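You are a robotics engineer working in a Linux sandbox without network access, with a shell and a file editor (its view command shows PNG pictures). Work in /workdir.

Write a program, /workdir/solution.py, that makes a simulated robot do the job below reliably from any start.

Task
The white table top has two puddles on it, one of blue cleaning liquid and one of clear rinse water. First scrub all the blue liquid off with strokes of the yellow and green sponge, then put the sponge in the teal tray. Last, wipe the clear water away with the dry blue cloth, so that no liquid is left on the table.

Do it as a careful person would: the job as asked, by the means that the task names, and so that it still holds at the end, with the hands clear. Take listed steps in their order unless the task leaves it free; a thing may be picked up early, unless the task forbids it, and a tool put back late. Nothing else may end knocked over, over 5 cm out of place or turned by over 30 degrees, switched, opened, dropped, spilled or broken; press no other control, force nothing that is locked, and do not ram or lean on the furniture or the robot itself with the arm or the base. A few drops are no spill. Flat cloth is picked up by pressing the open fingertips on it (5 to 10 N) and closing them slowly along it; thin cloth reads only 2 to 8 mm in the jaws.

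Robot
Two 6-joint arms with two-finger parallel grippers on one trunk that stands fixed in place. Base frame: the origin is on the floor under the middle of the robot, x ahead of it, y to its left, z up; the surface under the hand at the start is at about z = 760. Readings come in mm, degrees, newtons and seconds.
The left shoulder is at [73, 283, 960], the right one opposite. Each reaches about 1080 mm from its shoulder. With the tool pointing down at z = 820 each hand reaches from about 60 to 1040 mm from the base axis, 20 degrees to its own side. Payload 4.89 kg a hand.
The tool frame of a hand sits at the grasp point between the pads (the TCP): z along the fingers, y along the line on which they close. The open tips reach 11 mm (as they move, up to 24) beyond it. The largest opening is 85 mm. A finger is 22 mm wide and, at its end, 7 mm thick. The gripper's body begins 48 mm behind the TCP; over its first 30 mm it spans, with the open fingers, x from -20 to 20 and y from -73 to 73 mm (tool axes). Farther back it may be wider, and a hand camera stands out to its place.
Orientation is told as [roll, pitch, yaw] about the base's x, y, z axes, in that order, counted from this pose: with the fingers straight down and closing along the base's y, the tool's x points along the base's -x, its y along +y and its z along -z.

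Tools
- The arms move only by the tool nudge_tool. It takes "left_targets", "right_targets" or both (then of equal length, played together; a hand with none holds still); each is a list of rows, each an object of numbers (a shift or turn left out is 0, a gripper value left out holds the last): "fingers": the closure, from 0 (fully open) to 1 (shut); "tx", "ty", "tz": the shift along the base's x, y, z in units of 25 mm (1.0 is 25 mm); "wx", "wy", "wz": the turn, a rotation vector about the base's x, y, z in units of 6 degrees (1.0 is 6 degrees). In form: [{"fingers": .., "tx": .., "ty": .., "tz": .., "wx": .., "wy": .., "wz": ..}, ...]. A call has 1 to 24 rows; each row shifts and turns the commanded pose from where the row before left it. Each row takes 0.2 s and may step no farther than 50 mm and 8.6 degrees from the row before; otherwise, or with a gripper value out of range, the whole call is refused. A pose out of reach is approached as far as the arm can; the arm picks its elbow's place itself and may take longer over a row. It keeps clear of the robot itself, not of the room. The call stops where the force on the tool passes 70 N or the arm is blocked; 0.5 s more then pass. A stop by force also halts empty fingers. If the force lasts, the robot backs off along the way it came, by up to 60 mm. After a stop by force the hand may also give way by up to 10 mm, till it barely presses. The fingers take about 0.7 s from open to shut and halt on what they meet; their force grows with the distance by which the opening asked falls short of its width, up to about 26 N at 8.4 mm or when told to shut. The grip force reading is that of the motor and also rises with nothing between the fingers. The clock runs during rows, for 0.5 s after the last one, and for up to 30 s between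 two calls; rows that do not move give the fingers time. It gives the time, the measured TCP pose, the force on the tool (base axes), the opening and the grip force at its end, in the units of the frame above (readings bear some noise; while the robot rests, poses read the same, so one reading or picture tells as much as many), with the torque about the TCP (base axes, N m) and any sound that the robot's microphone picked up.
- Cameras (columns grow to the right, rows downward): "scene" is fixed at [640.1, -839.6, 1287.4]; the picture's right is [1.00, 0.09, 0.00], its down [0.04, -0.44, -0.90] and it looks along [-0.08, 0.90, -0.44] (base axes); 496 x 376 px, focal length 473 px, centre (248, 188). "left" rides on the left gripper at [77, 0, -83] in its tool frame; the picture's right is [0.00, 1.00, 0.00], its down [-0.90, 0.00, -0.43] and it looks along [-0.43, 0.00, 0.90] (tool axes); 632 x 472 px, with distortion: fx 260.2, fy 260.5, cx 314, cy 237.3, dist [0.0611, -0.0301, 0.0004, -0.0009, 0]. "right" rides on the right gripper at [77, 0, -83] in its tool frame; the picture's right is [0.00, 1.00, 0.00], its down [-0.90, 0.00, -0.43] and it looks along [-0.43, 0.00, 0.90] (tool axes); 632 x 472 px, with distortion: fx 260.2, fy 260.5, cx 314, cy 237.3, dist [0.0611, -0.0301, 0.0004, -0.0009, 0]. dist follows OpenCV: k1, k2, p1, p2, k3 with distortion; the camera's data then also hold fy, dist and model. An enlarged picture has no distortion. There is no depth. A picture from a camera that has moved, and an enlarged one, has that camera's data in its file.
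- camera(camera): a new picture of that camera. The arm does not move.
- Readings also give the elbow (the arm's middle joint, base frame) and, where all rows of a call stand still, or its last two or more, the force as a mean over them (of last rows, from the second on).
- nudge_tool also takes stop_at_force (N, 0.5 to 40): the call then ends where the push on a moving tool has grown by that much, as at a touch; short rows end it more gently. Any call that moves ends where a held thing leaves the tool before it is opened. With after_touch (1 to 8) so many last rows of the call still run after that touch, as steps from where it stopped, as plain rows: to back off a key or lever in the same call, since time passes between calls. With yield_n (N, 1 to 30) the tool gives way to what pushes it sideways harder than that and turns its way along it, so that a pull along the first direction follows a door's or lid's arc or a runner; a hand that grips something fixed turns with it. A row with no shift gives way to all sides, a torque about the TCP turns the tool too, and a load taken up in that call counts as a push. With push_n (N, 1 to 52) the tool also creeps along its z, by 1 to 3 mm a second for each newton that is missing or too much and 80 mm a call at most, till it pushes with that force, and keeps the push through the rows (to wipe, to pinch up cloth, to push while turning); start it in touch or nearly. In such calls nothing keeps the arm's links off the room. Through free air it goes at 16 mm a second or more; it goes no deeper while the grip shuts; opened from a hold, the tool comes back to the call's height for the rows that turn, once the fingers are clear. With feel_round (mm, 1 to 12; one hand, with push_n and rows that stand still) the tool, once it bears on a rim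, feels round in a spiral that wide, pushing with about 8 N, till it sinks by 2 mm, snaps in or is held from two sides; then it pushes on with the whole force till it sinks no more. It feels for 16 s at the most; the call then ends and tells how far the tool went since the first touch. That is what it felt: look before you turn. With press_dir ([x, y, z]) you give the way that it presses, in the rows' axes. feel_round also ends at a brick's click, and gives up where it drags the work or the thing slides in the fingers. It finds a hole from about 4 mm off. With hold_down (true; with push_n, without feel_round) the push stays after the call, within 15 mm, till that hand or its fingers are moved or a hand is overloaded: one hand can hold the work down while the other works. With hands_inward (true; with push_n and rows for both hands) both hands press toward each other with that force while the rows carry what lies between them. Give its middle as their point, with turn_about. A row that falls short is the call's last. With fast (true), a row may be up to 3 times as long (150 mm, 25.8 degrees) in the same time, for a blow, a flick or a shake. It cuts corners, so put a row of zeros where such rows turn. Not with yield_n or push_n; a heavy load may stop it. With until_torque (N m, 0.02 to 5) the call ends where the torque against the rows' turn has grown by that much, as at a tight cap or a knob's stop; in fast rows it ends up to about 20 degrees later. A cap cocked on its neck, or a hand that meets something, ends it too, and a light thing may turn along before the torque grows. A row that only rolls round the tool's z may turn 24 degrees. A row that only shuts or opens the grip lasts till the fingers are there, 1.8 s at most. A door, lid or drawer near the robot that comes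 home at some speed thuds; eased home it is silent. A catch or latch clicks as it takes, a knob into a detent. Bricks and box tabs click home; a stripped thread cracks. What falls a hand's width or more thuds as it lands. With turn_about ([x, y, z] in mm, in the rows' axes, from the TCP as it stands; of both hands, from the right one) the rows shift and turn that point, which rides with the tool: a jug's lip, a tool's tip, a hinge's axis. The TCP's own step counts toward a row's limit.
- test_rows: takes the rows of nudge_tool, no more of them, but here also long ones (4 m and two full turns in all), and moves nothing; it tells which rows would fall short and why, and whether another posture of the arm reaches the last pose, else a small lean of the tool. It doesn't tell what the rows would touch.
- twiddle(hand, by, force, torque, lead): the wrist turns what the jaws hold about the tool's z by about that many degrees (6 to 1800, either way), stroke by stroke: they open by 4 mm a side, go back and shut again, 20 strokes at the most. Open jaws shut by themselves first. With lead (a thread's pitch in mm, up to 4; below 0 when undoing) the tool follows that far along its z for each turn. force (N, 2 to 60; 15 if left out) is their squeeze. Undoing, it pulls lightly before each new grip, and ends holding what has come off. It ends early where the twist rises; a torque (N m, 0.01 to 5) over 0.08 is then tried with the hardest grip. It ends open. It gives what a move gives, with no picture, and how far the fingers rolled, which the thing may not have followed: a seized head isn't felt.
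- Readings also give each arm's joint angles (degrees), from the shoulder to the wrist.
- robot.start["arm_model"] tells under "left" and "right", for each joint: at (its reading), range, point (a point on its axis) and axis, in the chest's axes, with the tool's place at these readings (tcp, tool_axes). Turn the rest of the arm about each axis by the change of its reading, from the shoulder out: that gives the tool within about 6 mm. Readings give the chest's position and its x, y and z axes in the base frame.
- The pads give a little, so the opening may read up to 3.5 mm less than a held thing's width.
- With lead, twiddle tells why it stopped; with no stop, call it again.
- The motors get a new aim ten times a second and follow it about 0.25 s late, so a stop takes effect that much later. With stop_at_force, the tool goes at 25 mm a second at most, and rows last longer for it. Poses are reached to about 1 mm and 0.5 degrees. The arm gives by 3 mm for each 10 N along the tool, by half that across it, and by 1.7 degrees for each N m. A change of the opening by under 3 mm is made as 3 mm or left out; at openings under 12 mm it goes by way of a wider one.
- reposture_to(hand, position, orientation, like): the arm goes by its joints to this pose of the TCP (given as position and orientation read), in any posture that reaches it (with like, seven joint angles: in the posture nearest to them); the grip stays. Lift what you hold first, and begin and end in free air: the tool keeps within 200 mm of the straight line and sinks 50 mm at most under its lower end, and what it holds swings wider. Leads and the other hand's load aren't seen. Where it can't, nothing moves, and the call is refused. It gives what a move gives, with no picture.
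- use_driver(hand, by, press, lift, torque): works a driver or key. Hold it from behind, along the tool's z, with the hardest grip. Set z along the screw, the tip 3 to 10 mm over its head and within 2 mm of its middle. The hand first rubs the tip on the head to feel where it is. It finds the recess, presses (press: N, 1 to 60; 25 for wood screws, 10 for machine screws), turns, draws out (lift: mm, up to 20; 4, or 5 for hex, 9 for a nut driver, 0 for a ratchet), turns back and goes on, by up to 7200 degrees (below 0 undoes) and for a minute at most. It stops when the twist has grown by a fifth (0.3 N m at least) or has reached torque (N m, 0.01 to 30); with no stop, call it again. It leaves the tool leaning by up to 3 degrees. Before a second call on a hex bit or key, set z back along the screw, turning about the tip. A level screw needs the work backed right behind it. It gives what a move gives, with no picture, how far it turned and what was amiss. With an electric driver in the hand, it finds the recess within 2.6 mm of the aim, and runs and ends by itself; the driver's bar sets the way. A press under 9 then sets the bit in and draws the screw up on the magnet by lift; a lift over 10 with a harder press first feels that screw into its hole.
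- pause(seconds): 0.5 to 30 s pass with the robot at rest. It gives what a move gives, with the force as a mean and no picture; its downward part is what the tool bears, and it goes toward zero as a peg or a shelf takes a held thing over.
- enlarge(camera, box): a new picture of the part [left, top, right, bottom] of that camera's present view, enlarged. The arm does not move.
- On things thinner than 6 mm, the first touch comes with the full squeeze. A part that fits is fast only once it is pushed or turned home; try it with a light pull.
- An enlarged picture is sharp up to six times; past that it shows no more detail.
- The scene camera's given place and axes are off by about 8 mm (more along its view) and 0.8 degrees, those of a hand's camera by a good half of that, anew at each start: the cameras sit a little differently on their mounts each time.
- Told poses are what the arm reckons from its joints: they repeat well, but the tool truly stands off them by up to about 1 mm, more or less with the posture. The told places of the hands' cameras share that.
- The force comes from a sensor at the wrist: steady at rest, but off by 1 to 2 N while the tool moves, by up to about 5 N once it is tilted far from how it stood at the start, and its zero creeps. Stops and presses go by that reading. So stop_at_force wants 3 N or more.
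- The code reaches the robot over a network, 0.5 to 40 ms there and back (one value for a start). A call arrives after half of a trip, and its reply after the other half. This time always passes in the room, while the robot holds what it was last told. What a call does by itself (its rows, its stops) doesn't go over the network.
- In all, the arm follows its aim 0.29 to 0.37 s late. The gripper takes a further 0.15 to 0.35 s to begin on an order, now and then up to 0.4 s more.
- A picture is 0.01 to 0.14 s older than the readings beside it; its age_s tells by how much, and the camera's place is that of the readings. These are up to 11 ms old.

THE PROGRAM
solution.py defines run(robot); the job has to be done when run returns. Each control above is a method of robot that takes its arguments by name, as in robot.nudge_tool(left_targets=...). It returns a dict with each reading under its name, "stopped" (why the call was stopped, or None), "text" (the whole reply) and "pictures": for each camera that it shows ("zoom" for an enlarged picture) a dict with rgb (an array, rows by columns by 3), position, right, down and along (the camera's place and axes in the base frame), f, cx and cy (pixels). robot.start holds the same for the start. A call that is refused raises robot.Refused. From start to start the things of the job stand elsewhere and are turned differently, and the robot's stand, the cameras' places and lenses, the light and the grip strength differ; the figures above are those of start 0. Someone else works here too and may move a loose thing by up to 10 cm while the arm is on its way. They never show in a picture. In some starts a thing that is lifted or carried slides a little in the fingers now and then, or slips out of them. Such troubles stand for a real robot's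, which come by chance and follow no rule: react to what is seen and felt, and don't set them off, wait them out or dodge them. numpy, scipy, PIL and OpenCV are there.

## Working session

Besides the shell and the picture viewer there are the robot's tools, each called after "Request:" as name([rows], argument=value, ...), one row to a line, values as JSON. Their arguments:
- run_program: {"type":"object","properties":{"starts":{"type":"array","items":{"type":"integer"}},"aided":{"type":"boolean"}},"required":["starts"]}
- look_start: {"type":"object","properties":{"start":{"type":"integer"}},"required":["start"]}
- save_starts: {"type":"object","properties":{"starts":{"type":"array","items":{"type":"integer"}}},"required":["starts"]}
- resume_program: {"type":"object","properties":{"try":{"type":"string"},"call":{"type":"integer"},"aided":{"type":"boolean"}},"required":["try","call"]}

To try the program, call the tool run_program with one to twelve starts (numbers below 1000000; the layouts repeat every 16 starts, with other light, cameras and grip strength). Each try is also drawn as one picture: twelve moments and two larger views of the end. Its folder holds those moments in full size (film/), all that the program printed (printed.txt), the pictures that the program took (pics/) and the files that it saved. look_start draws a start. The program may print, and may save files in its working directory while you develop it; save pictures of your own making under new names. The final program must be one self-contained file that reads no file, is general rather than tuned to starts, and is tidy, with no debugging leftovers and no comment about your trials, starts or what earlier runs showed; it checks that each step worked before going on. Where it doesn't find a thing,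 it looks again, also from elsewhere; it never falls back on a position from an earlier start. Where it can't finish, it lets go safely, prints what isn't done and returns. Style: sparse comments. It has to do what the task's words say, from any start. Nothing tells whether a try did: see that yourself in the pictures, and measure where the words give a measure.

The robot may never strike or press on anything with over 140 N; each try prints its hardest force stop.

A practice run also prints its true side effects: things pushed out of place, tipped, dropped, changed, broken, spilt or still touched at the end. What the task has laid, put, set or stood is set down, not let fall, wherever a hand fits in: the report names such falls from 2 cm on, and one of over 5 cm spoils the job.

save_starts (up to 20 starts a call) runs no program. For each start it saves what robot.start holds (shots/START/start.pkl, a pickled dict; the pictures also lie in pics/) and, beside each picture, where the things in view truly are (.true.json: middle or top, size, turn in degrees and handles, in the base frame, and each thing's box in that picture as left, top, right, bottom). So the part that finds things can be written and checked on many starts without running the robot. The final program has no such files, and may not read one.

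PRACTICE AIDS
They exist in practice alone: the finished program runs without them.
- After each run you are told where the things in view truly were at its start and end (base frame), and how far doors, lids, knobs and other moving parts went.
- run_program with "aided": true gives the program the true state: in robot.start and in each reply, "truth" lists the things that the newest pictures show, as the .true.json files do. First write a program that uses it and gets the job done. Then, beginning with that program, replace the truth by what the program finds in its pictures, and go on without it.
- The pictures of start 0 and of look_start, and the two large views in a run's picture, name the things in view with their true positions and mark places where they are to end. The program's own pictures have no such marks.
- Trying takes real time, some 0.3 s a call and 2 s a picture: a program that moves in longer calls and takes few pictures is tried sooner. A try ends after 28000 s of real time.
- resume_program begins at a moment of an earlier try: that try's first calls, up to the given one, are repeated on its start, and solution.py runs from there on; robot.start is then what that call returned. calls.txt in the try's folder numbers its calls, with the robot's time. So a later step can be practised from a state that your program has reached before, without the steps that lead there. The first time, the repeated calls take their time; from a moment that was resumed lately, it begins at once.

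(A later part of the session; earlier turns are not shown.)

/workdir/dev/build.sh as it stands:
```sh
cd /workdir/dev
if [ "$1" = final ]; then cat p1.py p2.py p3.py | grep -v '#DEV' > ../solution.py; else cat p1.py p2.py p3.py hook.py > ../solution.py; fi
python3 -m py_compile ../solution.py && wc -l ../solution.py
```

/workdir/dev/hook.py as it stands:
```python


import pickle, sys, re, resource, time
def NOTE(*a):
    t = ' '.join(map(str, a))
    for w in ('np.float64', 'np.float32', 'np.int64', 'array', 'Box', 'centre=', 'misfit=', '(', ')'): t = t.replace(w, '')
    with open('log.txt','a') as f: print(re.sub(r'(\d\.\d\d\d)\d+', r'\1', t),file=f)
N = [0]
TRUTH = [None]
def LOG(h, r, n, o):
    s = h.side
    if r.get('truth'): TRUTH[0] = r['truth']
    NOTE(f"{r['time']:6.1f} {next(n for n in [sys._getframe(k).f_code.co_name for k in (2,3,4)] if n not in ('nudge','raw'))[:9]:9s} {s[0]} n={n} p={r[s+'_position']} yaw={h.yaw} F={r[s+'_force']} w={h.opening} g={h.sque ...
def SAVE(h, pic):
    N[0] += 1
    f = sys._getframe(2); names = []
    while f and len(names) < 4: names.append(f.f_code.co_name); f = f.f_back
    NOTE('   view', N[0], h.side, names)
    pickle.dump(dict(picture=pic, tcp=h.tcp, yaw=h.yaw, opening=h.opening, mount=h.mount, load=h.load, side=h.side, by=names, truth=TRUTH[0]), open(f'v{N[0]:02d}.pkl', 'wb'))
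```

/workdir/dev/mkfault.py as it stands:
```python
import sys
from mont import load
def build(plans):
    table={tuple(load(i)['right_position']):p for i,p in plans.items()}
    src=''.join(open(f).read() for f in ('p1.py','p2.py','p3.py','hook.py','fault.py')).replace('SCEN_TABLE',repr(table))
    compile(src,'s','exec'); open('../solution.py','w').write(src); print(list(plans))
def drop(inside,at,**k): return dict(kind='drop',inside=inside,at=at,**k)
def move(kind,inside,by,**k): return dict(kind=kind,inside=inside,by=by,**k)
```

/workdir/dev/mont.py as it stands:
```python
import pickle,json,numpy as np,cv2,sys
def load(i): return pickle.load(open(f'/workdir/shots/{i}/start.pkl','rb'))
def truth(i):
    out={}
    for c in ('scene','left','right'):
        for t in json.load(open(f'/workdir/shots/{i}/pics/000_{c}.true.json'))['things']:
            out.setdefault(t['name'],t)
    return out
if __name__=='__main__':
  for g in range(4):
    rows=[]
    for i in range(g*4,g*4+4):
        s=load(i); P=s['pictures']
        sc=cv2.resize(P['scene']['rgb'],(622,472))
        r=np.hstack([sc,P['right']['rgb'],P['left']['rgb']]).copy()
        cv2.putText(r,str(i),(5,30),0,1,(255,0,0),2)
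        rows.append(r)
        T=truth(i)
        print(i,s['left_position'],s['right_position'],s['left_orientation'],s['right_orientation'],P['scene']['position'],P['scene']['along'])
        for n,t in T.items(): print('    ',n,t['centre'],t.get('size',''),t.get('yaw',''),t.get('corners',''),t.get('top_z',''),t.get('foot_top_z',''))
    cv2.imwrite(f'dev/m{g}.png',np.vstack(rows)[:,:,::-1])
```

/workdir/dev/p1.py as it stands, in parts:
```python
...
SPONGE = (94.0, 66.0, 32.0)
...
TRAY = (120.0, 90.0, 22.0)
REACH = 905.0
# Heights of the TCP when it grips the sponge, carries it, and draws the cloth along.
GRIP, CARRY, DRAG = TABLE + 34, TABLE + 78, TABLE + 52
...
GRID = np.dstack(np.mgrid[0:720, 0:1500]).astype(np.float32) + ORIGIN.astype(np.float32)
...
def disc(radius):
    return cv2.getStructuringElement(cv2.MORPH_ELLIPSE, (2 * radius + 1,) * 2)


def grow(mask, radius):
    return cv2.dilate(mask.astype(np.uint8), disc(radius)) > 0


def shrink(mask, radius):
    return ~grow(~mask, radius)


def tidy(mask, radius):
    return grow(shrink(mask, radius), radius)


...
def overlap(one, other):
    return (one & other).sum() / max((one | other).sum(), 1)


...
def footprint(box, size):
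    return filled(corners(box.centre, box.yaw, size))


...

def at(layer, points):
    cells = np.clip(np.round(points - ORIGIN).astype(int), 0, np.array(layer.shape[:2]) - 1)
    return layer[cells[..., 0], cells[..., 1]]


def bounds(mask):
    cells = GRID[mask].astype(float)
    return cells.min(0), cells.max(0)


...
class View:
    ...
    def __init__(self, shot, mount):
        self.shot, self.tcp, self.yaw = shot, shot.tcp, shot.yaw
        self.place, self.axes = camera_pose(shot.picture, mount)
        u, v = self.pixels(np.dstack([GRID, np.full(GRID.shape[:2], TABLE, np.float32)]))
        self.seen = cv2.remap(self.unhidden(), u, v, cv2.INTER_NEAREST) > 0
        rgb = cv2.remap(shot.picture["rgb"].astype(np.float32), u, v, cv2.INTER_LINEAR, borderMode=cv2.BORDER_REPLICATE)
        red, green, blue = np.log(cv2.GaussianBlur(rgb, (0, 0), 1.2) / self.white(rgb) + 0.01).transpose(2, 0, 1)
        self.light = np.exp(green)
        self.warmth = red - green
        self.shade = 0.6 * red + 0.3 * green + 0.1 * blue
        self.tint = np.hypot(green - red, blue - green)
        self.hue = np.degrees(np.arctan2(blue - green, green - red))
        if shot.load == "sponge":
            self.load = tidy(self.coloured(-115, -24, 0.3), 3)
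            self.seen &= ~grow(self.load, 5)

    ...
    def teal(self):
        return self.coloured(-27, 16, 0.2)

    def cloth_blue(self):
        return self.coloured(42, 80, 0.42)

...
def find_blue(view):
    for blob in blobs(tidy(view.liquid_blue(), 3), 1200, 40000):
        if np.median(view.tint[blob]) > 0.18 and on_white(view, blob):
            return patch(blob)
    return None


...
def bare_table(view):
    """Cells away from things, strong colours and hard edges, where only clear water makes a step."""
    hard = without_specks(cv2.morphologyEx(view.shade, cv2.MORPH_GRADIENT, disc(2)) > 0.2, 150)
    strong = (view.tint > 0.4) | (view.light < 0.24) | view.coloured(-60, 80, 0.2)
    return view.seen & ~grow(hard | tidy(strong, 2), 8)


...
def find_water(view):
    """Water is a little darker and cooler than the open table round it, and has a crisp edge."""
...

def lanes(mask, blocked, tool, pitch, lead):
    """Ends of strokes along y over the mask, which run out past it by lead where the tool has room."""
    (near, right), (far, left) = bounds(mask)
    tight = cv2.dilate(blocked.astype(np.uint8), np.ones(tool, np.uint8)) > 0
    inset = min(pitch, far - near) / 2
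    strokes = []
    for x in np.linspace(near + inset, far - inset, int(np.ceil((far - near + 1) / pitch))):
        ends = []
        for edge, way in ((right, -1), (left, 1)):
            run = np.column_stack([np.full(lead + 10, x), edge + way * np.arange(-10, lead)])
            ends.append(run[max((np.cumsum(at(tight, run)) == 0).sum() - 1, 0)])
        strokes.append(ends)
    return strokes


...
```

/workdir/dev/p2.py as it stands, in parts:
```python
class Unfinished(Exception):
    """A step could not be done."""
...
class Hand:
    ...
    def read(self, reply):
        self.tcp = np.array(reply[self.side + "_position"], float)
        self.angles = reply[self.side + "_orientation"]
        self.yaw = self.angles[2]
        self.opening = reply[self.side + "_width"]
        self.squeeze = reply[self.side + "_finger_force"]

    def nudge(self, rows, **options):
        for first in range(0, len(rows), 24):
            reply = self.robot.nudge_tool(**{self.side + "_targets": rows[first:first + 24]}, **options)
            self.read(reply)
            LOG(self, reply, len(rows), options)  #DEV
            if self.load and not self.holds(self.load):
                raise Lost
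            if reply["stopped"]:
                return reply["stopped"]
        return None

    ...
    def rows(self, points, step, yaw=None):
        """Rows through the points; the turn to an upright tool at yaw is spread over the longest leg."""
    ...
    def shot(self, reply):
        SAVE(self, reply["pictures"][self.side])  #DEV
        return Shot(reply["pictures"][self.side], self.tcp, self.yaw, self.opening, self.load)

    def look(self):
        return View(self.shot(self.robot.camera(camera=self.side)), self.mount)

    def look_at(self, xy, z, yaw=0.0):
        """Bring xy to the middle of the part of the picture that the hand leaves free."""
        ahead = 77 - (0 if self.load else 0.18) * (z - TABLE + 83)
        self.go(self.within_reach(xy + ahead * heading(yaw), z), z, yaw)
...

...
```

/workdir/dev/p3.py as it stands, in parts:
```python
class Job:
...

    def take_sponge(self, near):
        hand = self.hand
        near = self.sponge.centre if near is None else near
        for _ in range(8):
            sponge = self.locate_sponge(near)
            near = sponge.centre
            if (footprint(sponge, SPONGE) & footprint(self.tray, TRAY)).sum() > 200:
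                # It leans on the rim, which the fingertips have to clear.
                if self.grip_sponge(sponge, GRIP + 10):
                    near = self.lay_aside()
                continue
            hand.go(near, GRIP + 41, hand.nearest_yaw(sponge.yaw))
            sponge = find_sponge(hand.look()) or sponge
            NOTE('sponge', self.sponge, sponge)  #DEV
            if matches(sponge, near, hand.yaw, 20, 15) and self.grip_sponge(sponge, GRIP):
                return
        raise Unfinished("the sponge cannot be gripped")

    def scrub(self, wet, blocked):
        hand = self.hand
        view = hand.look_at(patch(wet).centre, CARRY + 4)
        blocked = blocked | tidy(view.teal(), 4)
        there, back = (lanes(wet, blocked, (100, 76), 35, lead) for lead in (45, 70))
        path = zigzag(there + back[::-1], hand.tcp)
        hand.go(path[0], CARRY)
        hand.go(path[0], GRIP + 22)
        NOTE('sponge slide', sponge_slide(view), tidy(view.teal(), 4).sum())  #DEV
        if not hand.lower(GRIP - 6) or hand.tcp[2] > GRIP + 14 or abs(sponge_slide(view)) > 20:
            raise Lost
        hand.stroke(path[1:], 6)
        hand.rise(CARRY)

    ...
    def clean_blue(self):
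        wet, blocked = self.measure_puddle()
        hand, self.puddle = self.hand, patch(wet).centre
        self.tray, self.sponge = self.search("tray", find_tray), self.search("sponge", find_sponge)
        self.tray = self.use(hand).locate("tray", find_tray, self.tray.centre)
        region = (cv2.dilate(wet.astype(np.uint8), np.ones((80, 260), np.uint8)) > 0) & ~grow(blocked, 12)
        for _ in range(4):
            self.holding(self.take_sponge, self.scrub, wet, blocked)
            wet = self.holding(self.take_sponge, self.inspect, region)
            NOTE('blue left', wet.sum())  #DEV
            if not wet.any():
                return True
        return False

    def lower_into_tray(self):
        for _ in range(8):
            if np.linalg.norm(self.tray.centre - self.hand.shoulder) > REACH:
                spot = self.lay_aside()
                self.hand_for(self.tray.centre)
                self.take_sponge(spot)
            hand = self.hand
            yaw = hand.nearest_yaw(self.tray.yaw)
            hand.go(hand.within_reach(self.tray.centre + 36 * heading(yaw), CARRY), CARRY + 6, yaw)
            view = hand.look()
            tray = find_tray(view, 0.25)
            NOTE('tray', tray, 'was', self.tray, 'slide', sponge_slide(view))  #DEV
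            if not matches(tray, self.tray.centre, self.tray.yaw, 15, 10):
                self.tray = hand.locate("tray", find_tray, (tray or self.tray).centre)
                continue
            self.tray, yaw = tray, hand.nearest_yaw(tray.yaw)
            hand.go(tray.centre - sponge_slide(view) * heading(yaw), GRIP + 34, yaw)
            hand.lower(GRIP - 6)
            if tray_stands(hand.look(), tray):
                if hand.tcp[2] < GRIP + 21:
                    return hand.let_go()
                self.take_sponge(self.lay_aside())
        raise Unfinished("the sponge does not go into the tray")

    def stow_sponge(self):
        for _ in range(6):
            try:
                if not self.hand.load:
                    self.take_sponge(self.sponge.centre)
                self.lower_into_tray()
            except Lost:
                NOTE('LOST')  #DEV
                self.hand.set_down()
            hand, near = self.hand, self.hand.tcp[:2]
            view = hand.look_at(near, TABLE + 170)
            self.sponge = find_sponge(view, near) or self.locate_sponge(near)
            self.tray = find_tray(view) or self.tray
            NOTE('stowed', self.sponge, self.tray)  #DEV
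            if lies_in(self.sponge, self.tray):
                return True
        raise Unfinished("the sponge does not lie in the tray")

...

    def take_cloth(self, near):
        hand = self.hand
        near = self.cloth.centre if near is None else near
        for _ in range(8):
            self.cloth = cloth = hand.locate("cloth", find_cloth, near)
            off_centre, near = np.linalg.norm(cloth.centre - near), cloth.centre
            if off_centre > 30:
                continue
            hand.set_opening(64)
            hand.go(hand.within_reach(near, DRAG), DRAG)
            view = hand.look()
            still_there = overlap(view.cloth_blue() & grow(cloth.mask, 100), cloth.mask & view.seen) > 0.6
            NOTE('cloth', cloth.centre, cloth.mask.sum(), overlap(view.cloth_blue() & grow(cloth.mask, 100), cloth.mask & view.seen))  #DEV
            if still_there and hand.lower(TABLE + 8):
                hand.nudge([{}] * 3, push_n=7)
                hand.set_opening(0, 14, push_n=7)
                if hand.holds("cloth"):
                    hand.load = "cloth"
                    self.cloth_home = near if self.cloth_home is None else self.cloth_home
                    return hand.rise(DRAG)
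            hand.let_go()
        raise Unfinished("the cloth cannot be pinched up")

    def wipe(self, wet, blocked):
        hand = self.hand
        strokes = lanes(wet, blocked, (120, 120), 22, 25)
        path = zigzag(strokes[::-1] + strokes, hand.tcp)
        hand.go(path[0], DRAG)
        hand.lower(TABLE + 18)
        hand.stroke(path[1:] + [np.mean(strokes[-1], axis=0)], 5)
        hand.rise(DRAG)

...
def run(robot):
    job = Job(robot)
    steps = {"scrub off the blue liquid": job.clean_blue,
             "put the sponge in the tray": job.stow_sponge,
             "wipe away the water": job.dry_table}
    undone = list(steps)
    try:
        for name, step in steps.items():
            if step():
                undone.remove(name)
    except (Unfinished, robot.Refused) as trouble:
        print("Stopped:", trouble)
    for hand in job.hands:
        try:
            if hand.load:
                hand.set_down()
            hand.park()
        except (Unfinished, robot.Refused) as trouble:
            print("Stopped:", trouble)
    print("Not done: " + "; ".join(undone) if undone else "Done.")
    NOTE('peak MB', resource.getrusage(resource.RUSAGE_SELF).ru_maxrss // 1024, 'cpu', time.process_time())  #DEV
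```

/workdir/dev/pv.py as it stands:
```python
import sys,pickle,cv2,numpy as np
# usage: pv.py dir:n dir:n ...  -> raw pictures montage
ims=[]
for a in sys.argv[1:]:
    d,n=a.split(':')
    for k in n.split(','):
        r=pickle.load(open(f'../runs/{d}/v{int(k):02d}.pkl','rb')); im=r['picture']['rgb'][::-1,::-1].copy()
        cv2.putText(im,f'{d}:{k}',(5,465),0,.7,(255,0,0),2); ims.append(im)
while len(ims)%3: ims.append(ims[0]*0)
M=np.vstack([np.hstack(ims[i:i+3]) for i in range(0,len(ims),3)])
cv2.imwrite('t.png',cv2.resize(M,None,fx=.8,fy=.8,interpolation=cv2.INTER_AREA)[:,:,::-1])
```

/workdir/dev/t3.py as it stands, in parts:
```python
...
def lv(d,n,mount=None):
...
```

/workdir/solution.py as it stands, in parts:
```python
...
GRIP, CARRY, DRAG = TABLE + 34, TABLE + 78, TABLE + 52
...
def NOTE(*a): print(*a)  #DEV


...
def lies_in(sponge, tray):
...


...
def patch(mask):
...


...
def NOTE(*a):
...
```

Request:
run_program(starts=[21,23,25], aided=true)

```text
start 21: the program ran to its end; ended at 490 s after 304 calls; force stops 0; side effects: sponge tipped; print tray was pushed out of place; sponge was laid on the spill, not wiped over it; picture: runs/015_start21/film.png
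truly, at the start (base frame, mm): sponge middle [703.0, -270.0, 776.0]; printed tray middle [677.0, -7.0, 771.0], turned 155.0 degrees; microfibre cloth middle [898.0, 275.0, 763.0], its own corners [[811.0, 369.0, 763.0], [805.0, 193.0, 763.0], [980.0, 186.0, 764.0], [987.0, 360.0, 763.0]], 100% lying open; spool scale tare button middle [849.0, -425.0, 779.0], slid to -0.0 (shut 0.0, open 2.0); spool scale middle [935.0, -370.0, 769.0], turned -90.0 degrees; flat-nose pliers middle [718.0, 518.0, 766.0], turned -90.0 degrees
truly, at the end (base frame, mm): sponge middle [676.0, 75.0, 795.0]; printed tray middle [680.0, 68.0, 771.0], turned 157.0 degrees; microfibre cloth middle [898.0, 275.0, 763.0], its own corners [[811.0, 369.0, 763.0], [805.0, 193.0, 763.0], [980.0, 186.0, 764.0], [987.0, 360.0, 763.0]], 100% lying open; flat-nose pliers handle middle [685.0, 547.0, 766.0], turned to -0.0 degrees (shut 0.0, open 28.0); long-nose pliers handle middle [593.0, 634.0, 766.0], turned to -0.0 degrees (shut 0.0, open 28.0); flat-nose pliers middle [718.0, 518.0, 766.0], turned -90.0 degrees; long-nose pliers middle [648.0, 631.0, 766.0], turned -90.0 degrees; filament spool middle [735.0, 711.0, 951.0], turned -90.0 degrees
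truly, parts that move: spool scale tare button slides from 0 (shut) to 2 (open) mm: -0 at the start, -0 to -0 on the way, -0 at the end; flat-nose pliers handle turns from 0 (shut) to 28 (open) degrees: -0 at the start, -0 to -0 on the way, -0 at the end; long-nose pliers handle turns from 0 (shut) to 28 (open) degrees: -0 at the start, -0 to -0 on the way, -0 at the end
[0, 55] 0 True [683.   3.] -23
[30, 0] 0 True [685.   5.] -22
[-20, 25] the sponge cannot be gripped

start 23: the program ran to its end; ended at 316 s after 191 calls; force stops 0; side effects: sponge tipped; print tray was pushed out of place; sponge was dropped, not set down; print tray was dropped, not set down; sponge was laid on the spill, not wiped over it; picture: runs/015_start23/film.png
truly, at the start (base frame, mm): sponge middle [630.0, -232.0, 776.0]; printed tray middle [646.0, 7.0, 771.0], turned -124.0 degrees; microfibre cloth middle [848.0, 325.0, 763.0], its own corners [[761.0, 419.0, 763.0], [755.0, 243.0, 763.0], [930.0, 236.0, 764.0], [937.0, 410.0, 763.0]], 100% lying open; spool scale tare button middle [799.0, -375.0, 779.0], slid to -0.0 (shut 0.0, open 2.0); spool scale middle [885.0, -320.0, 769.0], turned -90.0 degrees; marker pen middle [875.0, -455.0, 769.0], turned -2.0 degrees; flat-nose pliers middle [668.0, 568.0, 766.0], turned -90.0 degrees; smooth build plate middle [921.0, -65.0, 761.0], turned -90.0 degrees; flat-nose pliers handle middle [635.0, 597.0, 766.0], turned to -0.0 degrees (shut 0.0, open 28.0); printed cable clip middle [750.0, 566.0, 767.0], turned -10.0 degrees; support scrap middle [1032.0, -285.0, 770.0], turned -65.0 degrees; purge curl middle [1030.0, -212.0, 766.0], turned 50.0 degrees
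truly, at the end (base frame, mm): sponge middle [730.0, -20.0, 793.0]; printed tray middle [738.0, -162.0, 772.0], turned -159.0 degrees; microfibre cloth middle [848.0, 325.0, 763.0], its own corners [[761.0, 419.0, 763.0], [755.0, 243.0, 763.0], [930.0, 236.0, 764.0], [937.0, 410.0, 763.0]], 100% lying open; flat-nose pliers middle [668.0, 568.0, 766.0], turned -90.0 degrees; flat-nose pliers handle middle [635.0, 597.0, 766.0], turned to -0.0 degrees (shut 0.0, open 28.0); long-nose pliers middle [598.0, 681.0, 766.0], turned -90.0 degrees; long-nose pliers handle middle [543.0, 684.0, 766.0], turned to -0.0 degrees (shut 0.0, open 28.0); spool scale tare button middle [799.0, -375.0, 779.0], slid to -0.0 (shut 0.0, open 2.0); filament spool middle [685.0, 761.0, 951.0], turned -90.0 degrees; printed cable clip middle [750.0, 566.0, 767.0], turned -10.0 degrees; printed cable clip middle [753.0, 594.0, 767.0], turned 10.0 degrees
truly, parts that move: spool scale tare button slides from 0 (shut) to 2 (open) mm: -0 at the start, -0 to -0 on the way, -0 at the end; flat-nose pliers handle turns from 0 (shut) to 28 (open) degrees: -0 at the start, -0 to -0 on the way, -0 at the end; long-nose pliers handle turns from 0 (shut) to 28 (open) degrees: -0 at the start, -0 to -0 on the way, -0 at the end; bed adhesive spray trigger turns from 0 (shut) to 20 (open) degrees: -0 at the start, -0 to -0 on the way, -0 at the end; plate cleaner trigger turns from 0 (shut) to 20 (open) degrees: -0 at the start, -0 to -0 on the way, -0 at the end
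[0, 0] 60 True [647.   7.] 56
[5, 3] 0 True [647.   7.] 56
[0, 14] 0 True [635.  15.] 57
[0, 72] the sponge is nowhere to be seen

start 25: the program ran to its end; ended at 408 s after 247 calls; force stops 0; side effects: sponge was laid on the spill, not wiped over it; picture: runs/015_start25/film.png
truly, at the start (base frame, mm): sponge middle [599.0, -91.0, 776.0]; printed tray middle [557.0, 54.0, 771.0], turned -47.0 degrees; microfibre cloth middle [848.0, 325.0, 763.0], its own corners [[761.0, 419.0, 763.0], [755.0, 243.0, 763.0], [930.0, 236.0, 764.0], [937.0, 410.0, 763.0]], 100% lying open; flat-nose pliers middle [668.0, 568.0, 766.0], turned -90.0 degrees; spool scale middle [885.0, -320.0, 769.0], turned -90.0 degrees; flat-nose pliers handle middle [635.0, 597.0, 766.0], turned to -0.0 degrees (shut 0.0, open 28.0); printed cable clip middle [750.0, 566.0, 767.0], turned -10.0 degrees; filament spool middle [685.0, 761.0, 951.0], turned -90.0 degrees; printed cable clip middle [753.0, 594.0, 767.0], turned 10.0 degrees; long-nose pliers middle [598.0, 681.0, 766.0], turned -90.0 degrees; smooth build plate middle [921.0, -65.0, 761.0], turned -90.0 degrees
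truly, at the end (base frame, mm): sponge middle [555.0, 53.0, 778.0]; printed tray middle [559.0, 50.0, 771.0], turned -52.0 degrees; microfibre cloth middle [848.0, 325.0, 763.0], its own corners [[761.0, 419.0, 763.0], [755.0, 243.0, 763.0], [930.0, 236.0, 764.0], [937.0, 410.0, 763.0]], 100% lying open; flat-nose pliers middle [668.0, 568.0, 766.0], turned -90.0 degrees; flat-nose pliers handle middle [635.0, 597.0, 766.0], turned to -0.0 degrees (shut 0.0, open 28.0); long-nose pliers middle [598.0, 681.0, 766.0], turned -90.0 degrees; long-nose pliers handle middle [543.0, 684.0, 766.0], turned to -0.0 degrees (shut 0.0, open 28.0); spool scale tare button middle [799.0, -375.0, 779.0], slid to -0.0 (shut 0.0, open 2.0); filament spool middle [685.0, 761.0, 951.0], turned -90.0 degrees; printed cable clip middle [750.0, 566.0, 767.0], turned -10.0 degrees; printed cable clip middle [753.0, 594.0, 767.0], turned 10.0 degrees
truly, parts that move: flat-nose pliers handle turns from 0 (shut) to 28 (open) degrees: -0 at the start, -0 to -0 on the way, -0 at the end; long-nose pliers handle turns from 0 (shut) to 28 (open) degrees: -0 at the start, -0 to -0 on the way, -0 at the end; spool scale tare button slides from 0 (shut) to 2 (open) mm: -0 at the start, -0 to -0 on the way, -0 at the end
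[-45, 10] 0 True [557.  54.] -47
[20, -68] -15 True [548.  44.] -52
[0, 40] 90 True [549.  44.] -52
[100, 20] 45 True [559.  50.] -52
```

```bash
cd /workdir/dev; for k in '21 -20, 25' '23 0, 72'; do set -- $k; echo == $1; awk "/FAULT.*$2 $3/{f++} f>0" ../runs/015_start$1/log.txt | grep -vE '^ *[0-9.]+ (go|raw) ' | sed -E "s/\['look'.*//; s/\{'stop.*//; s/yaw=[-0-9.]+ F/F/; s/ +/ /g" | tr '\n' '|' | cut -c1-1900; echo; done
```

```text
== 21
FAULT {'kind': 'rim', 'inside': 'lower_into_tray', 'by': [-20, 25], 'turn': 30, 'skip': -1}|LOST| 236.6 set_openi r n=8 p=[675.5, 35.7, 857.5] F=[-0.2, 0.2, 0.7] w=70.7 g=0.0 | 237.6 rise r n=1 p=[675.5, 35.6, 859.4] F=[-0.1, 0.7, 0.7] w=70.7 g=0.1 | 239.3 set_openi r n=3 p=[675.6, 35.6, 859.4] F=[0.0, 0.5, 0.6] w=85.1 g=0.1 | view 39 right | view 40 right | view 41 right | view 42 right | view 43 right | view 44 right |stowed [688.112, 12.743], yaw=1.247, 2.513 [684.578, 5.042], yaw=-21.967, 0.292| view 45 right | view 46 right | view 47 right | view 48 right | view 49 right | 274.5 lower r n=8 p=[688.3, 13.3, 803.6] F=[-0.8, -0.3, 0.8] w=85.1 g=0.1 | view 50 right |sponge between None| 276.8 set_openi r n=3 p=[689.7, 13.5, 804.0] F=[-0.8, -0.1, 0.8] w=46.2 g=0.0 | 279.5 set_openi r n=8 p=[689.4, 13.8, 804.1] F=[-0.8, -0.1, 1.2] w=69.6 g=0.1 | 280.8 rise r n=3 p=[689.2, 13.2, 859.2] F=[-0.9, 0.0, 1.0] w=69.9 g=0.0 | 282.5 set_openi r n=3 p=[689.1, 13.2, 859.4] F=[-0.7, 0.0, 0.8] w=85.1 g=0.2 | view 51 right | view 52 right | view 53 right | view 54 right | view 55 right | 301.5 lower r n=7 p=[688.2, 22.3, 804.2] F=[-0.6, 0.4, 1.6] w=85.1 g=0.1 | view 56 right |sponge between None| 303.9 set_openi r n=3 p=[688.2, 22.3, 804.3] F=[-0.7, 0.3, 1.7] w=46.2 g=0.0 | 306.4 set_openi r n=8 p=[688.2, 22.3, 804.3] F=[-0.7, 0.6, 1.5] w=69.9 g=0.1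 | 307.7 rise r n=3 p=[688.0, 22.2, 860.6] F=[-0.7, 0.1, 0.6] w=69.9 g=0.0 | 309.5 set_openi r n=3 p=[688.0, 22.2, 860.7] F=[-0.6, 0.2, 0.5] w=84.7 g=0.0 | view 57 right | view 58 right | view 59 right | view 60 right | view 61 right | 328.4 lower r n=8 p=[687.6, 30.2, 804.0] F=[0.4, 0.5, 1.2] w=84.7 g=0.1 | view 62 right |sponge between None| 330.7 set_openi r n=3 p=[687.6, 30.2, 804.0] F=[0.2, 0.2, 1.0] w=45.9 g=0.0 | 333.2 set_openi r n=8 p=[687.6, 30.2, 804.0] F=[0.3, 0.2, 1.0] w=70.7 g=0.1 | 334.5 rise r n=3 p=[687.4, 30.3, 860.2] F=

== 23
FAULT {'kind': 'rim', 'inside': 'lower_into_tray', 'by': [0, 72], 'turn': 0, 'skip': -1}|LOST| 245.8 set_openi r n=8 p=[575.5, 54.5, 856.9] F=[0.2, 0.1, 0.0] w=70.0 g=0.0 | 246.6 rise r n=1 p=[575.4, 54.5, 860.2] F=[-0.2, -0.4, -0.2] w=70.0 g=0.0 | 248.2 set_openi r n=3 p=[575.4, 54.6, 860.2] F=[-0.1, -0.3, -0.2] w=85.2 g=0.1 | view 35 right |stowed [575.512, 54.762], yaw=56.600, 0.431 [641.233, 9.751], yaw=55.514, 0.431| view 36 right | view 37 right |sponge [575.337, 54.955], yaw=56.565, 0.463 [575.296, 54.038], yaw=56.465, 0.490| 259.4 lower r n=7 p=[575.8, 54.2, 793.8] F=[-0.4, 0.1, -0.1] w=85.2 g=0.0 | view 38 right |sponge between [573.990, 52.762], yaw=56.622, 0.655| 265.9 set_openi r n=3 p=[576.4, 53.8, 797.0] F=[0.9, 0.3, 5.2] w=50.3 g=8.1 | 267.3 rise r n=4 p=[575.4, 54.1, 834.8] F=[0.3, 0.5, -0.6] w=49.1 g=5.7 | view 39 right |tray None was [641.233, 9.751], yaw=55.514, 0.431 slide -2.0| view 40 right | view 41 right |LOST| 279.4 set_openi r n=8 p=[696.1, 64.1, 1000.1] F=[-0.5, 0.2, -0.2] w=70.0 g=0.1 | 281.1 set_openi r n=3 p=[696.1, 64.1, 1000.1] F=[-0.4, 0.0, -0.4] w=85.2 g=0.1 | view 42 right | view 43 right | view 44 right | view 45 right | view 46 right | view 47 right | view 48 right | view 49 right | view 50 right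 | view 51 right | view 52 right | view 53 right | view 54 right |
```

```bash
cd /workdir/dev; python3 pv.py 015_start21:39,44,50 015_start23:37,38,39
```

```text
(no output)
```

View /workdir/dev/t.png

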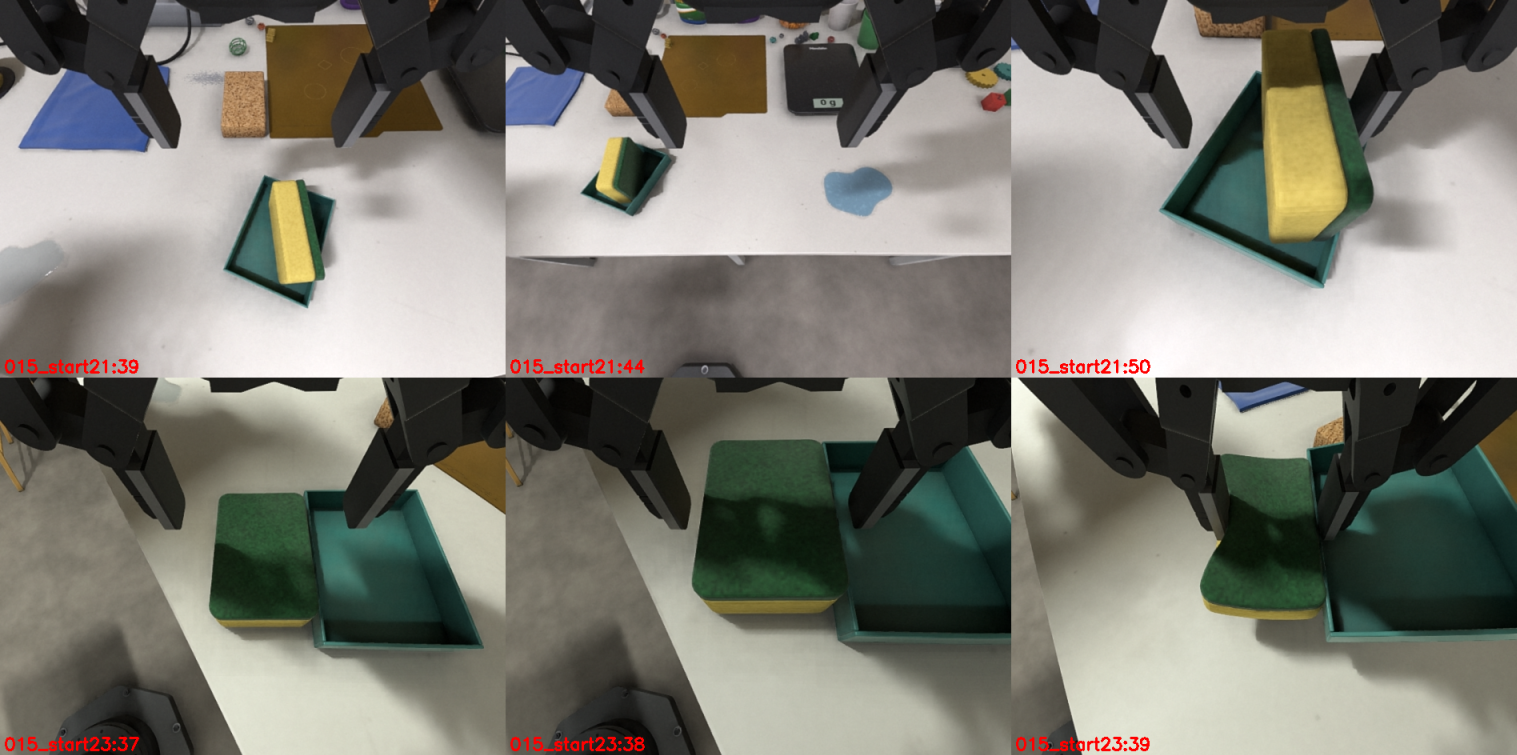

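```bash
cd /workdir/dev; python3 - <<'E'
def edit(f,pairs):
    s=open(f).read()
    for a,b in pairs:
        assert s.count(a)==1,a
        s=s.replace(a,b)
    open(f,'w').write(s)
edit('p3.py',[
('''            if (footprint(sponge, SPONGE) & footprint(self.tray, TRAY)).sum() > 200:
                # It leans on the rim, which the fingertips have to clear.
''','''            if at_rim(sponge, self.tray):
                # A high grip keeps the fingertips off the rim; it serves only to lay the sponge clear.
'''),
('''lanes(wet, blocked, (100, 76), 35, lead)''','''lanes(wet, blocked, SPONGE_ROOM, 35, lead)'''),
('''lanes(wet, blocked, (120, 120), 22, 25)''','''lanes(wet, blocked, CLOTH_ROOM, 22, 25)'''),
('''            view = hand.look()
            still_there = overlap(view.cloth_blue() & grow(cloth.mask, 100), cloth.mask & view.seen) > 0.6
''','''            view = hand.look()
            still_there = overlap(view.cloth_blue() & grow(cloth.mask, 100), cloth.mask & view.seen) > 0.6
'''),
])
edit('p1.py',[
('''def at(layer, points):''','''def at_rim(sponge, tray):
    """Whether the sponge, or the fingers that close on it, reach over the tray."""
    return ((footprint(sponge, SPONGE) | footprint(sponge, JAWS)) & footprint(tray, TRAY)).sum() > 100


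def at(layer, points):'''),
('''REACH = 905.0
''','''JAWS = (26.0, 102.0)
SPONGE_ROOM, CLOTH_ROOM = (100, 76), (120, 120)
REACH = 905.0
'''),
('''        rgb = cv2.remap(shot.picture["rgb"].astype(np.float32), u, v, cv2.INTER_LINEAR, borderMode=cv2.BORDER_REPLICATE)
''','''        rgb = shot.picture["rgb"].astype(np.float32)
        rgb = cv2.remap(rgb, u, v, cv2.INTER_LINEAR, borderMode=cv2.BORDER_REPLICATE)
'''),
('''def lanes(mask, blocked, tool, pitch, lead):''','''def lanes(mask, blocked, room, pitch, lead):'''),
('''np.ones(tool, np.uint8)''','''np.ones(room, np.uint8)'''),
])
from mkfault import *
R=lambda a,b,t=0: move('rim','lower_into_tray',[a,b],turn=t)
build({
 23:[R(0,79),R(10,-80,5)],
 18:[move('sponge','take_sponge',[-40,70],turn=-30,skip=0), drop('lower_into_tray',.85), move('cloth','take_cloth',[-50,-60])],
 24:[move('tray','scrub',[-45,-60]), move('cloth','take_cloth',[60,-30])],
})
E
cat p1.py p2.py p3.py | grep -v '#DEV' | awk 'length>116{print length": "$0}'
```

```text
[23, 18, 24]
```

Request:
run_program(starts=[23,18,24], aided=true)

```text
start 23: the program ran to its end; ended at 199 s after 122 calls; force stops 0; side effects: sponge was laid on the spill, not wiped over it; picture: runs/016_start23/film.png
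truly, at the start (base frame, mm): sponge middle [630.0, -232.0, 776.0]; printed tray middle [646.0, 7.0, 771.0], turned -124.0 degrees; microfibre cloth middle [848.0, 325.0, 763.0], its own corners [[761.0, 419.0, 763.0], [755.0, 243.0, 763.0], [930.0, 236.0, 764.0], [937.0, 410.0, 763.0]], 100% lying open; spool scale tare button middle [799.0, -375.0, 779.0], slid to -0.0 (shut 0.0, open 2.0); spool scale middle [885.0, -320.0, 769.0], turned -90.0 degrees; marker pen middle [875.0, -455.0, 769.0], turned -2.0 degrees; flat-nose pliers middle [668.0, 568.0, 766.0], turned -90.0 degrees; smooth build plate middle [921.0, -65.0, 761.0], turned -90.0 degrees; flat-nose pliers handle middle [635.0, 597.0, 766.0], turned to -0.0 degrees (shut 0.0, open 28.0); printed cable clip middle [750.0, 566.0, 767.0], turned -10.0 degrees; support scrap middle [1032.0, -285.0, 770.0], turned -65.0 degrees; purge curl middle [1030.0, -212.0, 766.0], turned 50.0 degrees
truly, at the end (base frame, mm): sponge middle [640.0, 13.0, 778.0]; printed tray middle [638.0, 12.0, 771.0], turned -124.0 degrees; microfibre cloth middle [848.0, 325.0, 763.0], its own corners [[761.0, 419.0, 763.0], [755.0, 243.0, 763.0], [930.0, 236.0, 764.0], [937.0, 410.0, 763.0]], 100% lying open; flat-nose pliers middle [668.0, 568.0, 766.0], turned -90.0 degrees; flat-nose pliers handle middle [635.0, 597.0, 766.0], turned to -0.0 degrees (shut 0.0, open 28.0); long-nose pliers middle [598.0, 681.0, 766.0], turned -90.0 degrees; long-nose pliers handle middle [543.0, 684.0, 766.0], turned to -0.0 degrees (shut 0.0, open 28.0); spool scale tare button middle [799.0, -375.0, 779.0], slid to -0.0 (shut 0.0, open 2.0); filament spool middle [685.0, 761.0, 951.0], turned -90.0 degrees; printed cable clip middle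 [750.0, 566.0, 767.0], turned -10.0 degrees; printed cable clip middle [753.0, 594.0, 767.0], turned 10.0 degrees
truly, parts that move: spool scale tare button slides from 0 (shut) to 2 (open) mm: -0 at the start, -0 to -0 on the way, -0 at the end; flat-nose pliers handle turns from 0 (shut) to 28 (open) degrees: -0 at the start, -0 to -0 on the way, -0 at the end; long-nose pliers handle turns from 0 (shut) to 28 (open) degrees: -0 at the start, -0 to -0 on the way, -0 at the end; bed adhesive spray trigger turns from 0 (shut) to 20 (open) degrees: -0 at the start, -0 to -0 on the way, -0 at the end
[0, 79] 0 True [648.   6.] 56
[10, -80] 5 True [640.  12.] 56

start 18: the program ran to its end; ended at 319 s after 166 calls; force stops 0; side effects: none; picture: runs/016_start18/film.png
truly, at the start (base frame, mm): sponge middle [570.0, -232.0, 776.0]; printed tray middle [691.0, -4.0, 771.0], turned 94.0 degrees; microfibre cloth middle [848.0, 325.0, 763.0], its own corners [[761.0, 419.0, 763.0], [755.0, 243.0, 763.0], [930.0, 236.0, 764.0], [937.0, 410.0, 763.0]], 100% lying open; spool scale tare button middle [799.0, -375.0, 779.0], slid to -0.0 (shut 0.0, open 2.0); sanding block middle [835.0, 102.0, 775.0], turned 0.0 degrees; flat-nose pliers middle [668.0, 568.0, 766.0], turned -90.0 degrees; printed cable clip middle [750.0, 566.0, 767.0], turned -10.0 degrees; spool scale middle [885.0, -320.0, 769.0], turned -90.0 degrees; flat-nose pliers handle middle [635.0, 597.0, 766.0], turned to -0.0 degrees (shut 0.0, open 28.0)
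truly, at the end (base frame, mm): sponge middle [694.0, -2.0, 778.0]; printed tray middle [692.0, 0.0, 771.0], turned 94.0 degrees; microfibre cloth middle [800.0, 258.0, 768.0], its own corners [[701.0, 308.0, 763.0], [719.0, 180.0, 763.0], [893.0, 193.0, 763.0], [864.0, 354.0, 763.0]], 86% lying open; flat-nose pliers middle [668.0, 568.0, 766.0], turned -90.0 degrees; flat-nose pliers handle middle [635.0, 597.0, 766.0], turned to -0.0 degrees (shut 0.0, open 28.0); long-nose pliers middle [598.0, 681.0, 766.0], turned -90.0 degrees; long-nose pliers handle middle [543.0, 684.0, 766.0], turned to -0.0 degrees (shut 0.0, open 28.0); spool scale tare button middle [799.0, -375.0, 779.0], slid to -0.0 (shut 0.0, open 2.0); filament spool middle [685.0, 761.0, 951.0], turned -90.0 degrees; printed cable clip middle [750.0, 566.0, 767.0], turned -10.0 degrees; printed cable clip middle [753.0, 594.0, 767.0], turned 10.0 degrees
truly, parts that move: spool scale tare button slides from 0 (shut) to 2 (open) mm: -0 at the start, -0 to -0 on the way, -0 at the end; flat-nose pliers handle turns from 0 (shut) to 28 (open) degrees: -0 at the start, -0 to -0 on the way, -0 at the end; long-nose pliers handle turns from 0 (shut) to 28 (open) degrees: -0 at the start, -0 to -0 on the way, -0 at the end; bed adhesive spray trigger turns from 0 (shut) to 20 (open) degrees: -0 at the start, -0 to -0 on the way, -0 at the end; end nippers handle turns from 0 (shut) to 28 (open) degrees: -0 at the start, -0 to -0 on the way, -0 at the end
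Done.

start 24: the program ran to its end; ended at 260 s after 138 calls; force stops 0; side effects: print tray was pushed out of place; picture: runs/016_start24/film.png
truly, at the start (base frame, mm): sponge middle [691.0, -230.0, 776.0]; printed tray middle [705.0, -93.0, 771.0], turned 87.0 degrees; microfibre cloth middle [848.0, 275.0, 763.0], its own corners [[761.0, 369.0, 763.0], [755.0, 193.0, 763.0], [930.0, 186.0, 764.0], [937.0, 360.0, 763.0]], 100% lying open; spool scale tare button middle [799.0, -425.0, 779.0], slid to -0.0 (shut 0.0, open 2.0); spool scale middle [885.0, -370.0, 769.0], turned -90.0 degrees; sanding block middle [835.0, 52.0, 775.0], turned 0.0 degrees; marker pen middle [875.0, -505.0, 769.0], turned -2.0 degrees
truly, at the end (base frame, mm): sponge middle [669.0, -139.0, 778.0]; printed tray middle [668.0, -142.0, 771.0], turned 89.0 degrees; microfibre cloth middle [896.0, 244.0, 769.0], its own corners [[796.0, 252.0, 763.0], [834.0, 161.0, 763.0], [1002.0, 202.0, 763.0], [938.0, 298.0, 763.0]], 64% lying open; flat-nose pliers middle [668.0, 518.0, 766.0], turned -90.0 degrees; flat-nose pliers handle middle [635.0, 547.0, 766.0], turned to -0.0 degrees (shut 0.0, open 28.0); long-nose pliers handle middle [543.0, 634.0, 766.0], turned to -0.0 degrees (shut 0.0, open 28.0); long-nose pliers middle [598.0, 631.0, 766.0], turned -90.0 degrees; printed cable clip middle [750.0, 516.0, 767.0], turned -10.0 degrees; spool scale tare button middle [799.0, -425.0, 779.0], slid to -0.0 (shut 0.0, open 2.0); printed cable clip middle [753.0, 544.0, 767.0], turned 10.0 degrees
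truly, parts that move: spool scale tare button slides from 0 (shut) to 2 (open) mm: -0 at the start, -0 to -0 on the way, -0 at the end; flat-nose pliers handle turns from 0 (shut) to 28 (open) degrees: -0 at the start, -0 to -0 on the way, -0 at the end; long-nose pliers handle turns from 0 (shut) to 28 (open) degrees: -0 at the start, -0 to -0 on the way, -0 at the end
Done.
```

```bash
cd /workdir/dev; grep -E "^sponge slide|^blue left|^tray|^water left" ../runs/016_start24/log.txt | cut -c1-120; grep stroke ../runs/016_start24/log.txt | head -11 | awk '{printf "%s %s %s| ",$5,$6,$9}'; echo; cat > t8.py <<'E'
from t3 import *
for d in sorted(glob.glob('../runs/01[1236]*')):
    fs=sorted(glob.glob(d+'/v*.pkl')); R=[]
    for f in fs:
        try: R.append(pickle.load(open(f,'rb')))
        except Exception: break
    wet=None;o=[];w=[];water=None
    for n,r in enumerate(R,1):
        if 'measure_puddle' in r['by'] and wet is None and 'look_at' in r['by']:
            b=find_blue(lv(d,n)); wet=b and b.mask
        if 'inspect' in r['by'] and wet is not None:
            v=lv(d,n); region=cv2.dilate(wet.astype('u1'),np.ones((80,260),'u1'))>0
            region&=GRID[...,0]>bounds(wet)[0][0]-40
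            m=v.seen&(v.hue>12)&(v.hue<=55)&(v.light>.2)&region&~grow(tidy(v.teal()|v.cloth_blue(),2),4)
            t=cv2.erode(np.where(m,v.tint,0).astype('f4'),disc(1)); o.append(round(float(np.sort(t[region])[-5]),2))
        if 'measure_water' in r['by'] and water is None:
            x=find_water(lv(d,n)); water=x and x.mask
        if r['by'][:3]==['look','look_at','dry_table'] and water is not None:
            v=lv(d,n)
            def bm(layer,gain):
                level=np.clip(layer*gain+160,0,255).astype('u1'); return (cv2.medianBlur(level,81).astype('f4')-level)/gain
            s=np.minimum(bm(v.shade,120)/.05,bm(cv2.GaussianBlur(v.warmth,(0,0),2),600)/.012)
            t=shrink(bare_table(v),6)&grow(water,90); w.append(round(float(np.sort(cv2.erode(np.where(t,s,0).astype('f4'),disc(1)).ravel())[-15]),2))
    if o: print(d[8:],o,w)
E
python3 t8.py
```

```text
sponge slide -1.0 0
blue left 0
tray [ 667.969, -142.608], yaw=87.936, 0.246 was [704.402, -93.206], yaw=87.169, 0.329 slide -3.0
tray [ 668.023, -142.250], yaw=88.015, 0.314 was [ 668.320, -141.668], yaw=88.231, 0.495 slide -2.0
water left 0
p=[578.7, -504.7, F=[-0.1,| p=[606.6, -505.8, F=[-3.4,| p=[608.0, -301.6, F=[-0.1,| p=[635.1, -299.4, F=[-3.7,| p=[638.3, -502.9, F=[-0.6,| p=[635.9, -530.6, F=[0.4,| p=[636.3, -277.7, F=[0.1,| p=[609.2, -274.1, F=[3.6,| p=[605.4, -527.3, F=[0.6,| p=[579.0, -531.1, F=[3.4,| p=[578.5, -277.8, F=[-0.2,| 
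012_start113 [0.01, 0.01, 0.01] [0.42, 0.42]
012_start131 [0.02, 0.02, 0.02] [0.28, 0.17]
012_start149 [0.03, 0.05, 0.01] [0.42, 0.28]
012_start168 [0.02, 0.02, 0.02] [0.17, 0.17]
012_start185 [0.01, 0.01, 0.01] [0.28, 0.28]
012_start204 [0.02, 0.02, 0.02] [0.42, 0.17]
012_start221 [0.01, 0.01, 0.01] [0.17, 0.17]
012_start239 [0.02, 0.02, 0.02] [0.42, 0.28]
013_start16 [0.01, 0.01, 0.01] [0.28, 0.28]
013_start17 [0.02, 0.02, 0.01] [0.42, 0.42]
013_start18 [0.01, 0.01, 0.01] []
013_start20 [0.01, 0.02, 0.02] [0.17, 0.28]
016_start18 [0.01, 0.01, 0.01] [0.42, 0.33]
016_start24 [0.02, 0.01, 0.02] [0.33, 0.28]
```

```bash
cd /workdir/dev; python3 - <<'E'
def edit(f,pairs):
    s=open(f).read()
    for a,b in pairs:
        assert s.count(a)==1,a
        s=s.replace(a,b)
    open(f,'w').write(s)
edit('p3.py',[
('''            NOTE('blue left', wet.sum())  #DEV
            if not wet.any():
                return True
        return False
''','''            NOTE('blue left', wet.sum())  #DEV
            if not wet.any():
                return
        raise Unfinished("blue liquid is still on the table")
'''),
('''            if lies_in(self.sponge, self.tray):
                return True
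''','''            if lies_in(self.sponge, self.tray):
                return
'''),
('''            if not wet.any():
                return True
        return False
''','''            if not wet.any():
                return
        raise Unfinished("water is still on the table")
'''),
('''            if step():
                undone.remove(name)
''','''            step()
            undone.remove(name)
'''),
('''        view = hand.look_at(patch(wet).centre, CARRY + 4)
''','''        view = hand.look_at(patch(wet).centre, CARRY + 4)
'''),
])
edit('p2.py',[
('''            reply = self.robot.nudge_tool(**{self.side + "_targets": rows[first:first + 24]}, **options)
''','''            reply = self.robot.nudge_tool(**{self.side + "_targets": rows[first:first + 24]}, **options)
''')])
E
sh build.sh final; cd ..; python3 -m pyflakes solution.py 2>&1 | head; python3 -m pycodestyle --max-line-length=120 solution.py 2>&1 | head; grep -n -E "NOTE|DBG|LOG|SAVE|open\(|pickle|DEV" solution.py; sed -n 1,34p solution.py; sed -n '/^class Job/,$p' solution.py | sed -n 1,75p
```

```text
842 ../solution.py
python3.13: No module named pyflakes
python3.13: No module named pycodestyle
"""Scrub off the blue liquid, put the sponge in the tray, wipe up the water with the cloth."""
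from collections import namedtuple
from itertools import chain

import cv2
import numpy as np
from scipy.optimize import least_squares
from scipy.spatial import cKDTree
from scipy.spatial.transform import Rotation

TABLE = 760.0
SPONGE = (94.0, 66.0, 32.0)
SCOURER = (90.0, 62.0, 6.0)
TRAY = (120.0, 90.0, 22.0)
JAWS = (26.0, 102.0)
SPONGE_ROOM, CLOTH_ROOM = (100, 76), (120, 120)
REACH = 905.0
# Heights of the TCP when it grips the sponge, carries it, and draws the cloth along.
GRIP, CARRY, DRAG = TABLE + 34, TABLE + 78, TABLE + 52

# Pictures are laid flat on a map of the table: rows along x, columns along y, 1 mm a cell.
ORIGIN = np.array([380, -750])
GRID = np.dstack(np.mgrid[0:720, 0:1500]).astype(np.float32) + ORIGIN.astype(np.float32)

Shot = namedtuple("Shot", "picture tcp yaw opening load")
Box = namedtuple("Box", "centre yaw misfit")
Patch = namedtuple("Patch", "centre mask")


def heading(yaw):
    return np.array([np.cos(np.radians(yaw)), np.sin(np.radians(yaw))])


def across(yaw):
class Job:
    def __init__(self, robot):
        self.hands = [Hand(robot, side) for side in ("right", "left")]
        self.hand = None
        self.puddle = self.sponge = self.tray = self.cloth = self.cloth_home = None

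    def use(self, hand):
        """Work with this hand, with the other one out of its way."""
        self.hands[hand is self.hands[0]].park()
        self.hand = hand
        return hand

    def hand_for(self, xy):
        return self.use(self.hands[int(xy[1] > 0)])

    def all_views(self):
        for hand in sorted(self.hands, key=lambda other: other is not self.hand):
            yield from self.use(hand).tour()

    def search(self, name, find):
        """A first, rough place of a thing anywhere on the table."""
        first_views = (View(hand.first_shot, hand.mount) for hand in self.hands)
        found = next(filter(None, map(find, chain(first_views, self.all_views()))), None)
        if not found:
            raise Unfinished(f"the {name} is nowhere to be seen")
        return found

    def holding(self, take, step, *arguments):
        """Do a step with a thing in the hand, taking it up anew whenever it gets away."""
        near = None
        for _ in range(6):
            try:
                if not self.hand.load:
                    take(near)
                return step(*arguments)
            except Lost:
                near = self.hand.tcp[:2]
                self.hand.set_down()
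        raise Unfinished("the hand keeps losing its hold")

    def measure_puddle(self):
        """Views of the blue puddle from several sides give its outline and the camera's true mount."""
        near = self.search("blue puddle", find_blue).centre
        hand = self.hand_for(near)
        near = hand.locate("blue puddle", find_blue, near).centre
        shots, shapes = [], []
        for height, yaw in ((130, 0), (230, 50), (260, 0), (190, -60)):
            view = hand.look_at(near, TABLE + height, yaw)
            puddle = find_blue(view)
            shots.append(view.shot)
            if puddle and view.whole(puddle.mask):
                shapes.append((view.shot.picture, outline(puddle.mask).astype(float)))
        if len(shapes) > 2:
            hand.mount = fit_mount(*zip(*shapes))
        puddles = [puddle.mask for puddle in (find_blue(View(shot, hand.mount)) for shot in shots) if puddle]
        if not puddles:
            raise Unfinished("the blue puddle cannot be made out")
        view = View(shots[2], hand.mount)
        wet = np.any(puddles, axis=0)
        return wet, view.things() & ~grow(tidy(view.green() | view.yellow(), 2) | wet, 8)

    def locate_sponge(self, near):
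        self.sponge = self.hand.locate("sponge", lambda view: find_sponge(view, near), near)
        return self.sponge

    def grip_sponge(self, sponge, z):
        hand = self.hand
        hand.go(sponge.centre, z + 28, hand.nearest_yaw(sponge.yaw))
        hand.lower(z)
        seen = find_sponge(hand.look())
        if hand.tcp[2] < z + 12 and (not seen or matches(seen, hand.tcp[:2], hand.yaw, 12, 15)):
            hand.set_opening(46)
            if hand.holds("sponge"):
                hand.load = "sponge"
                hand.rise(CARRY)
```

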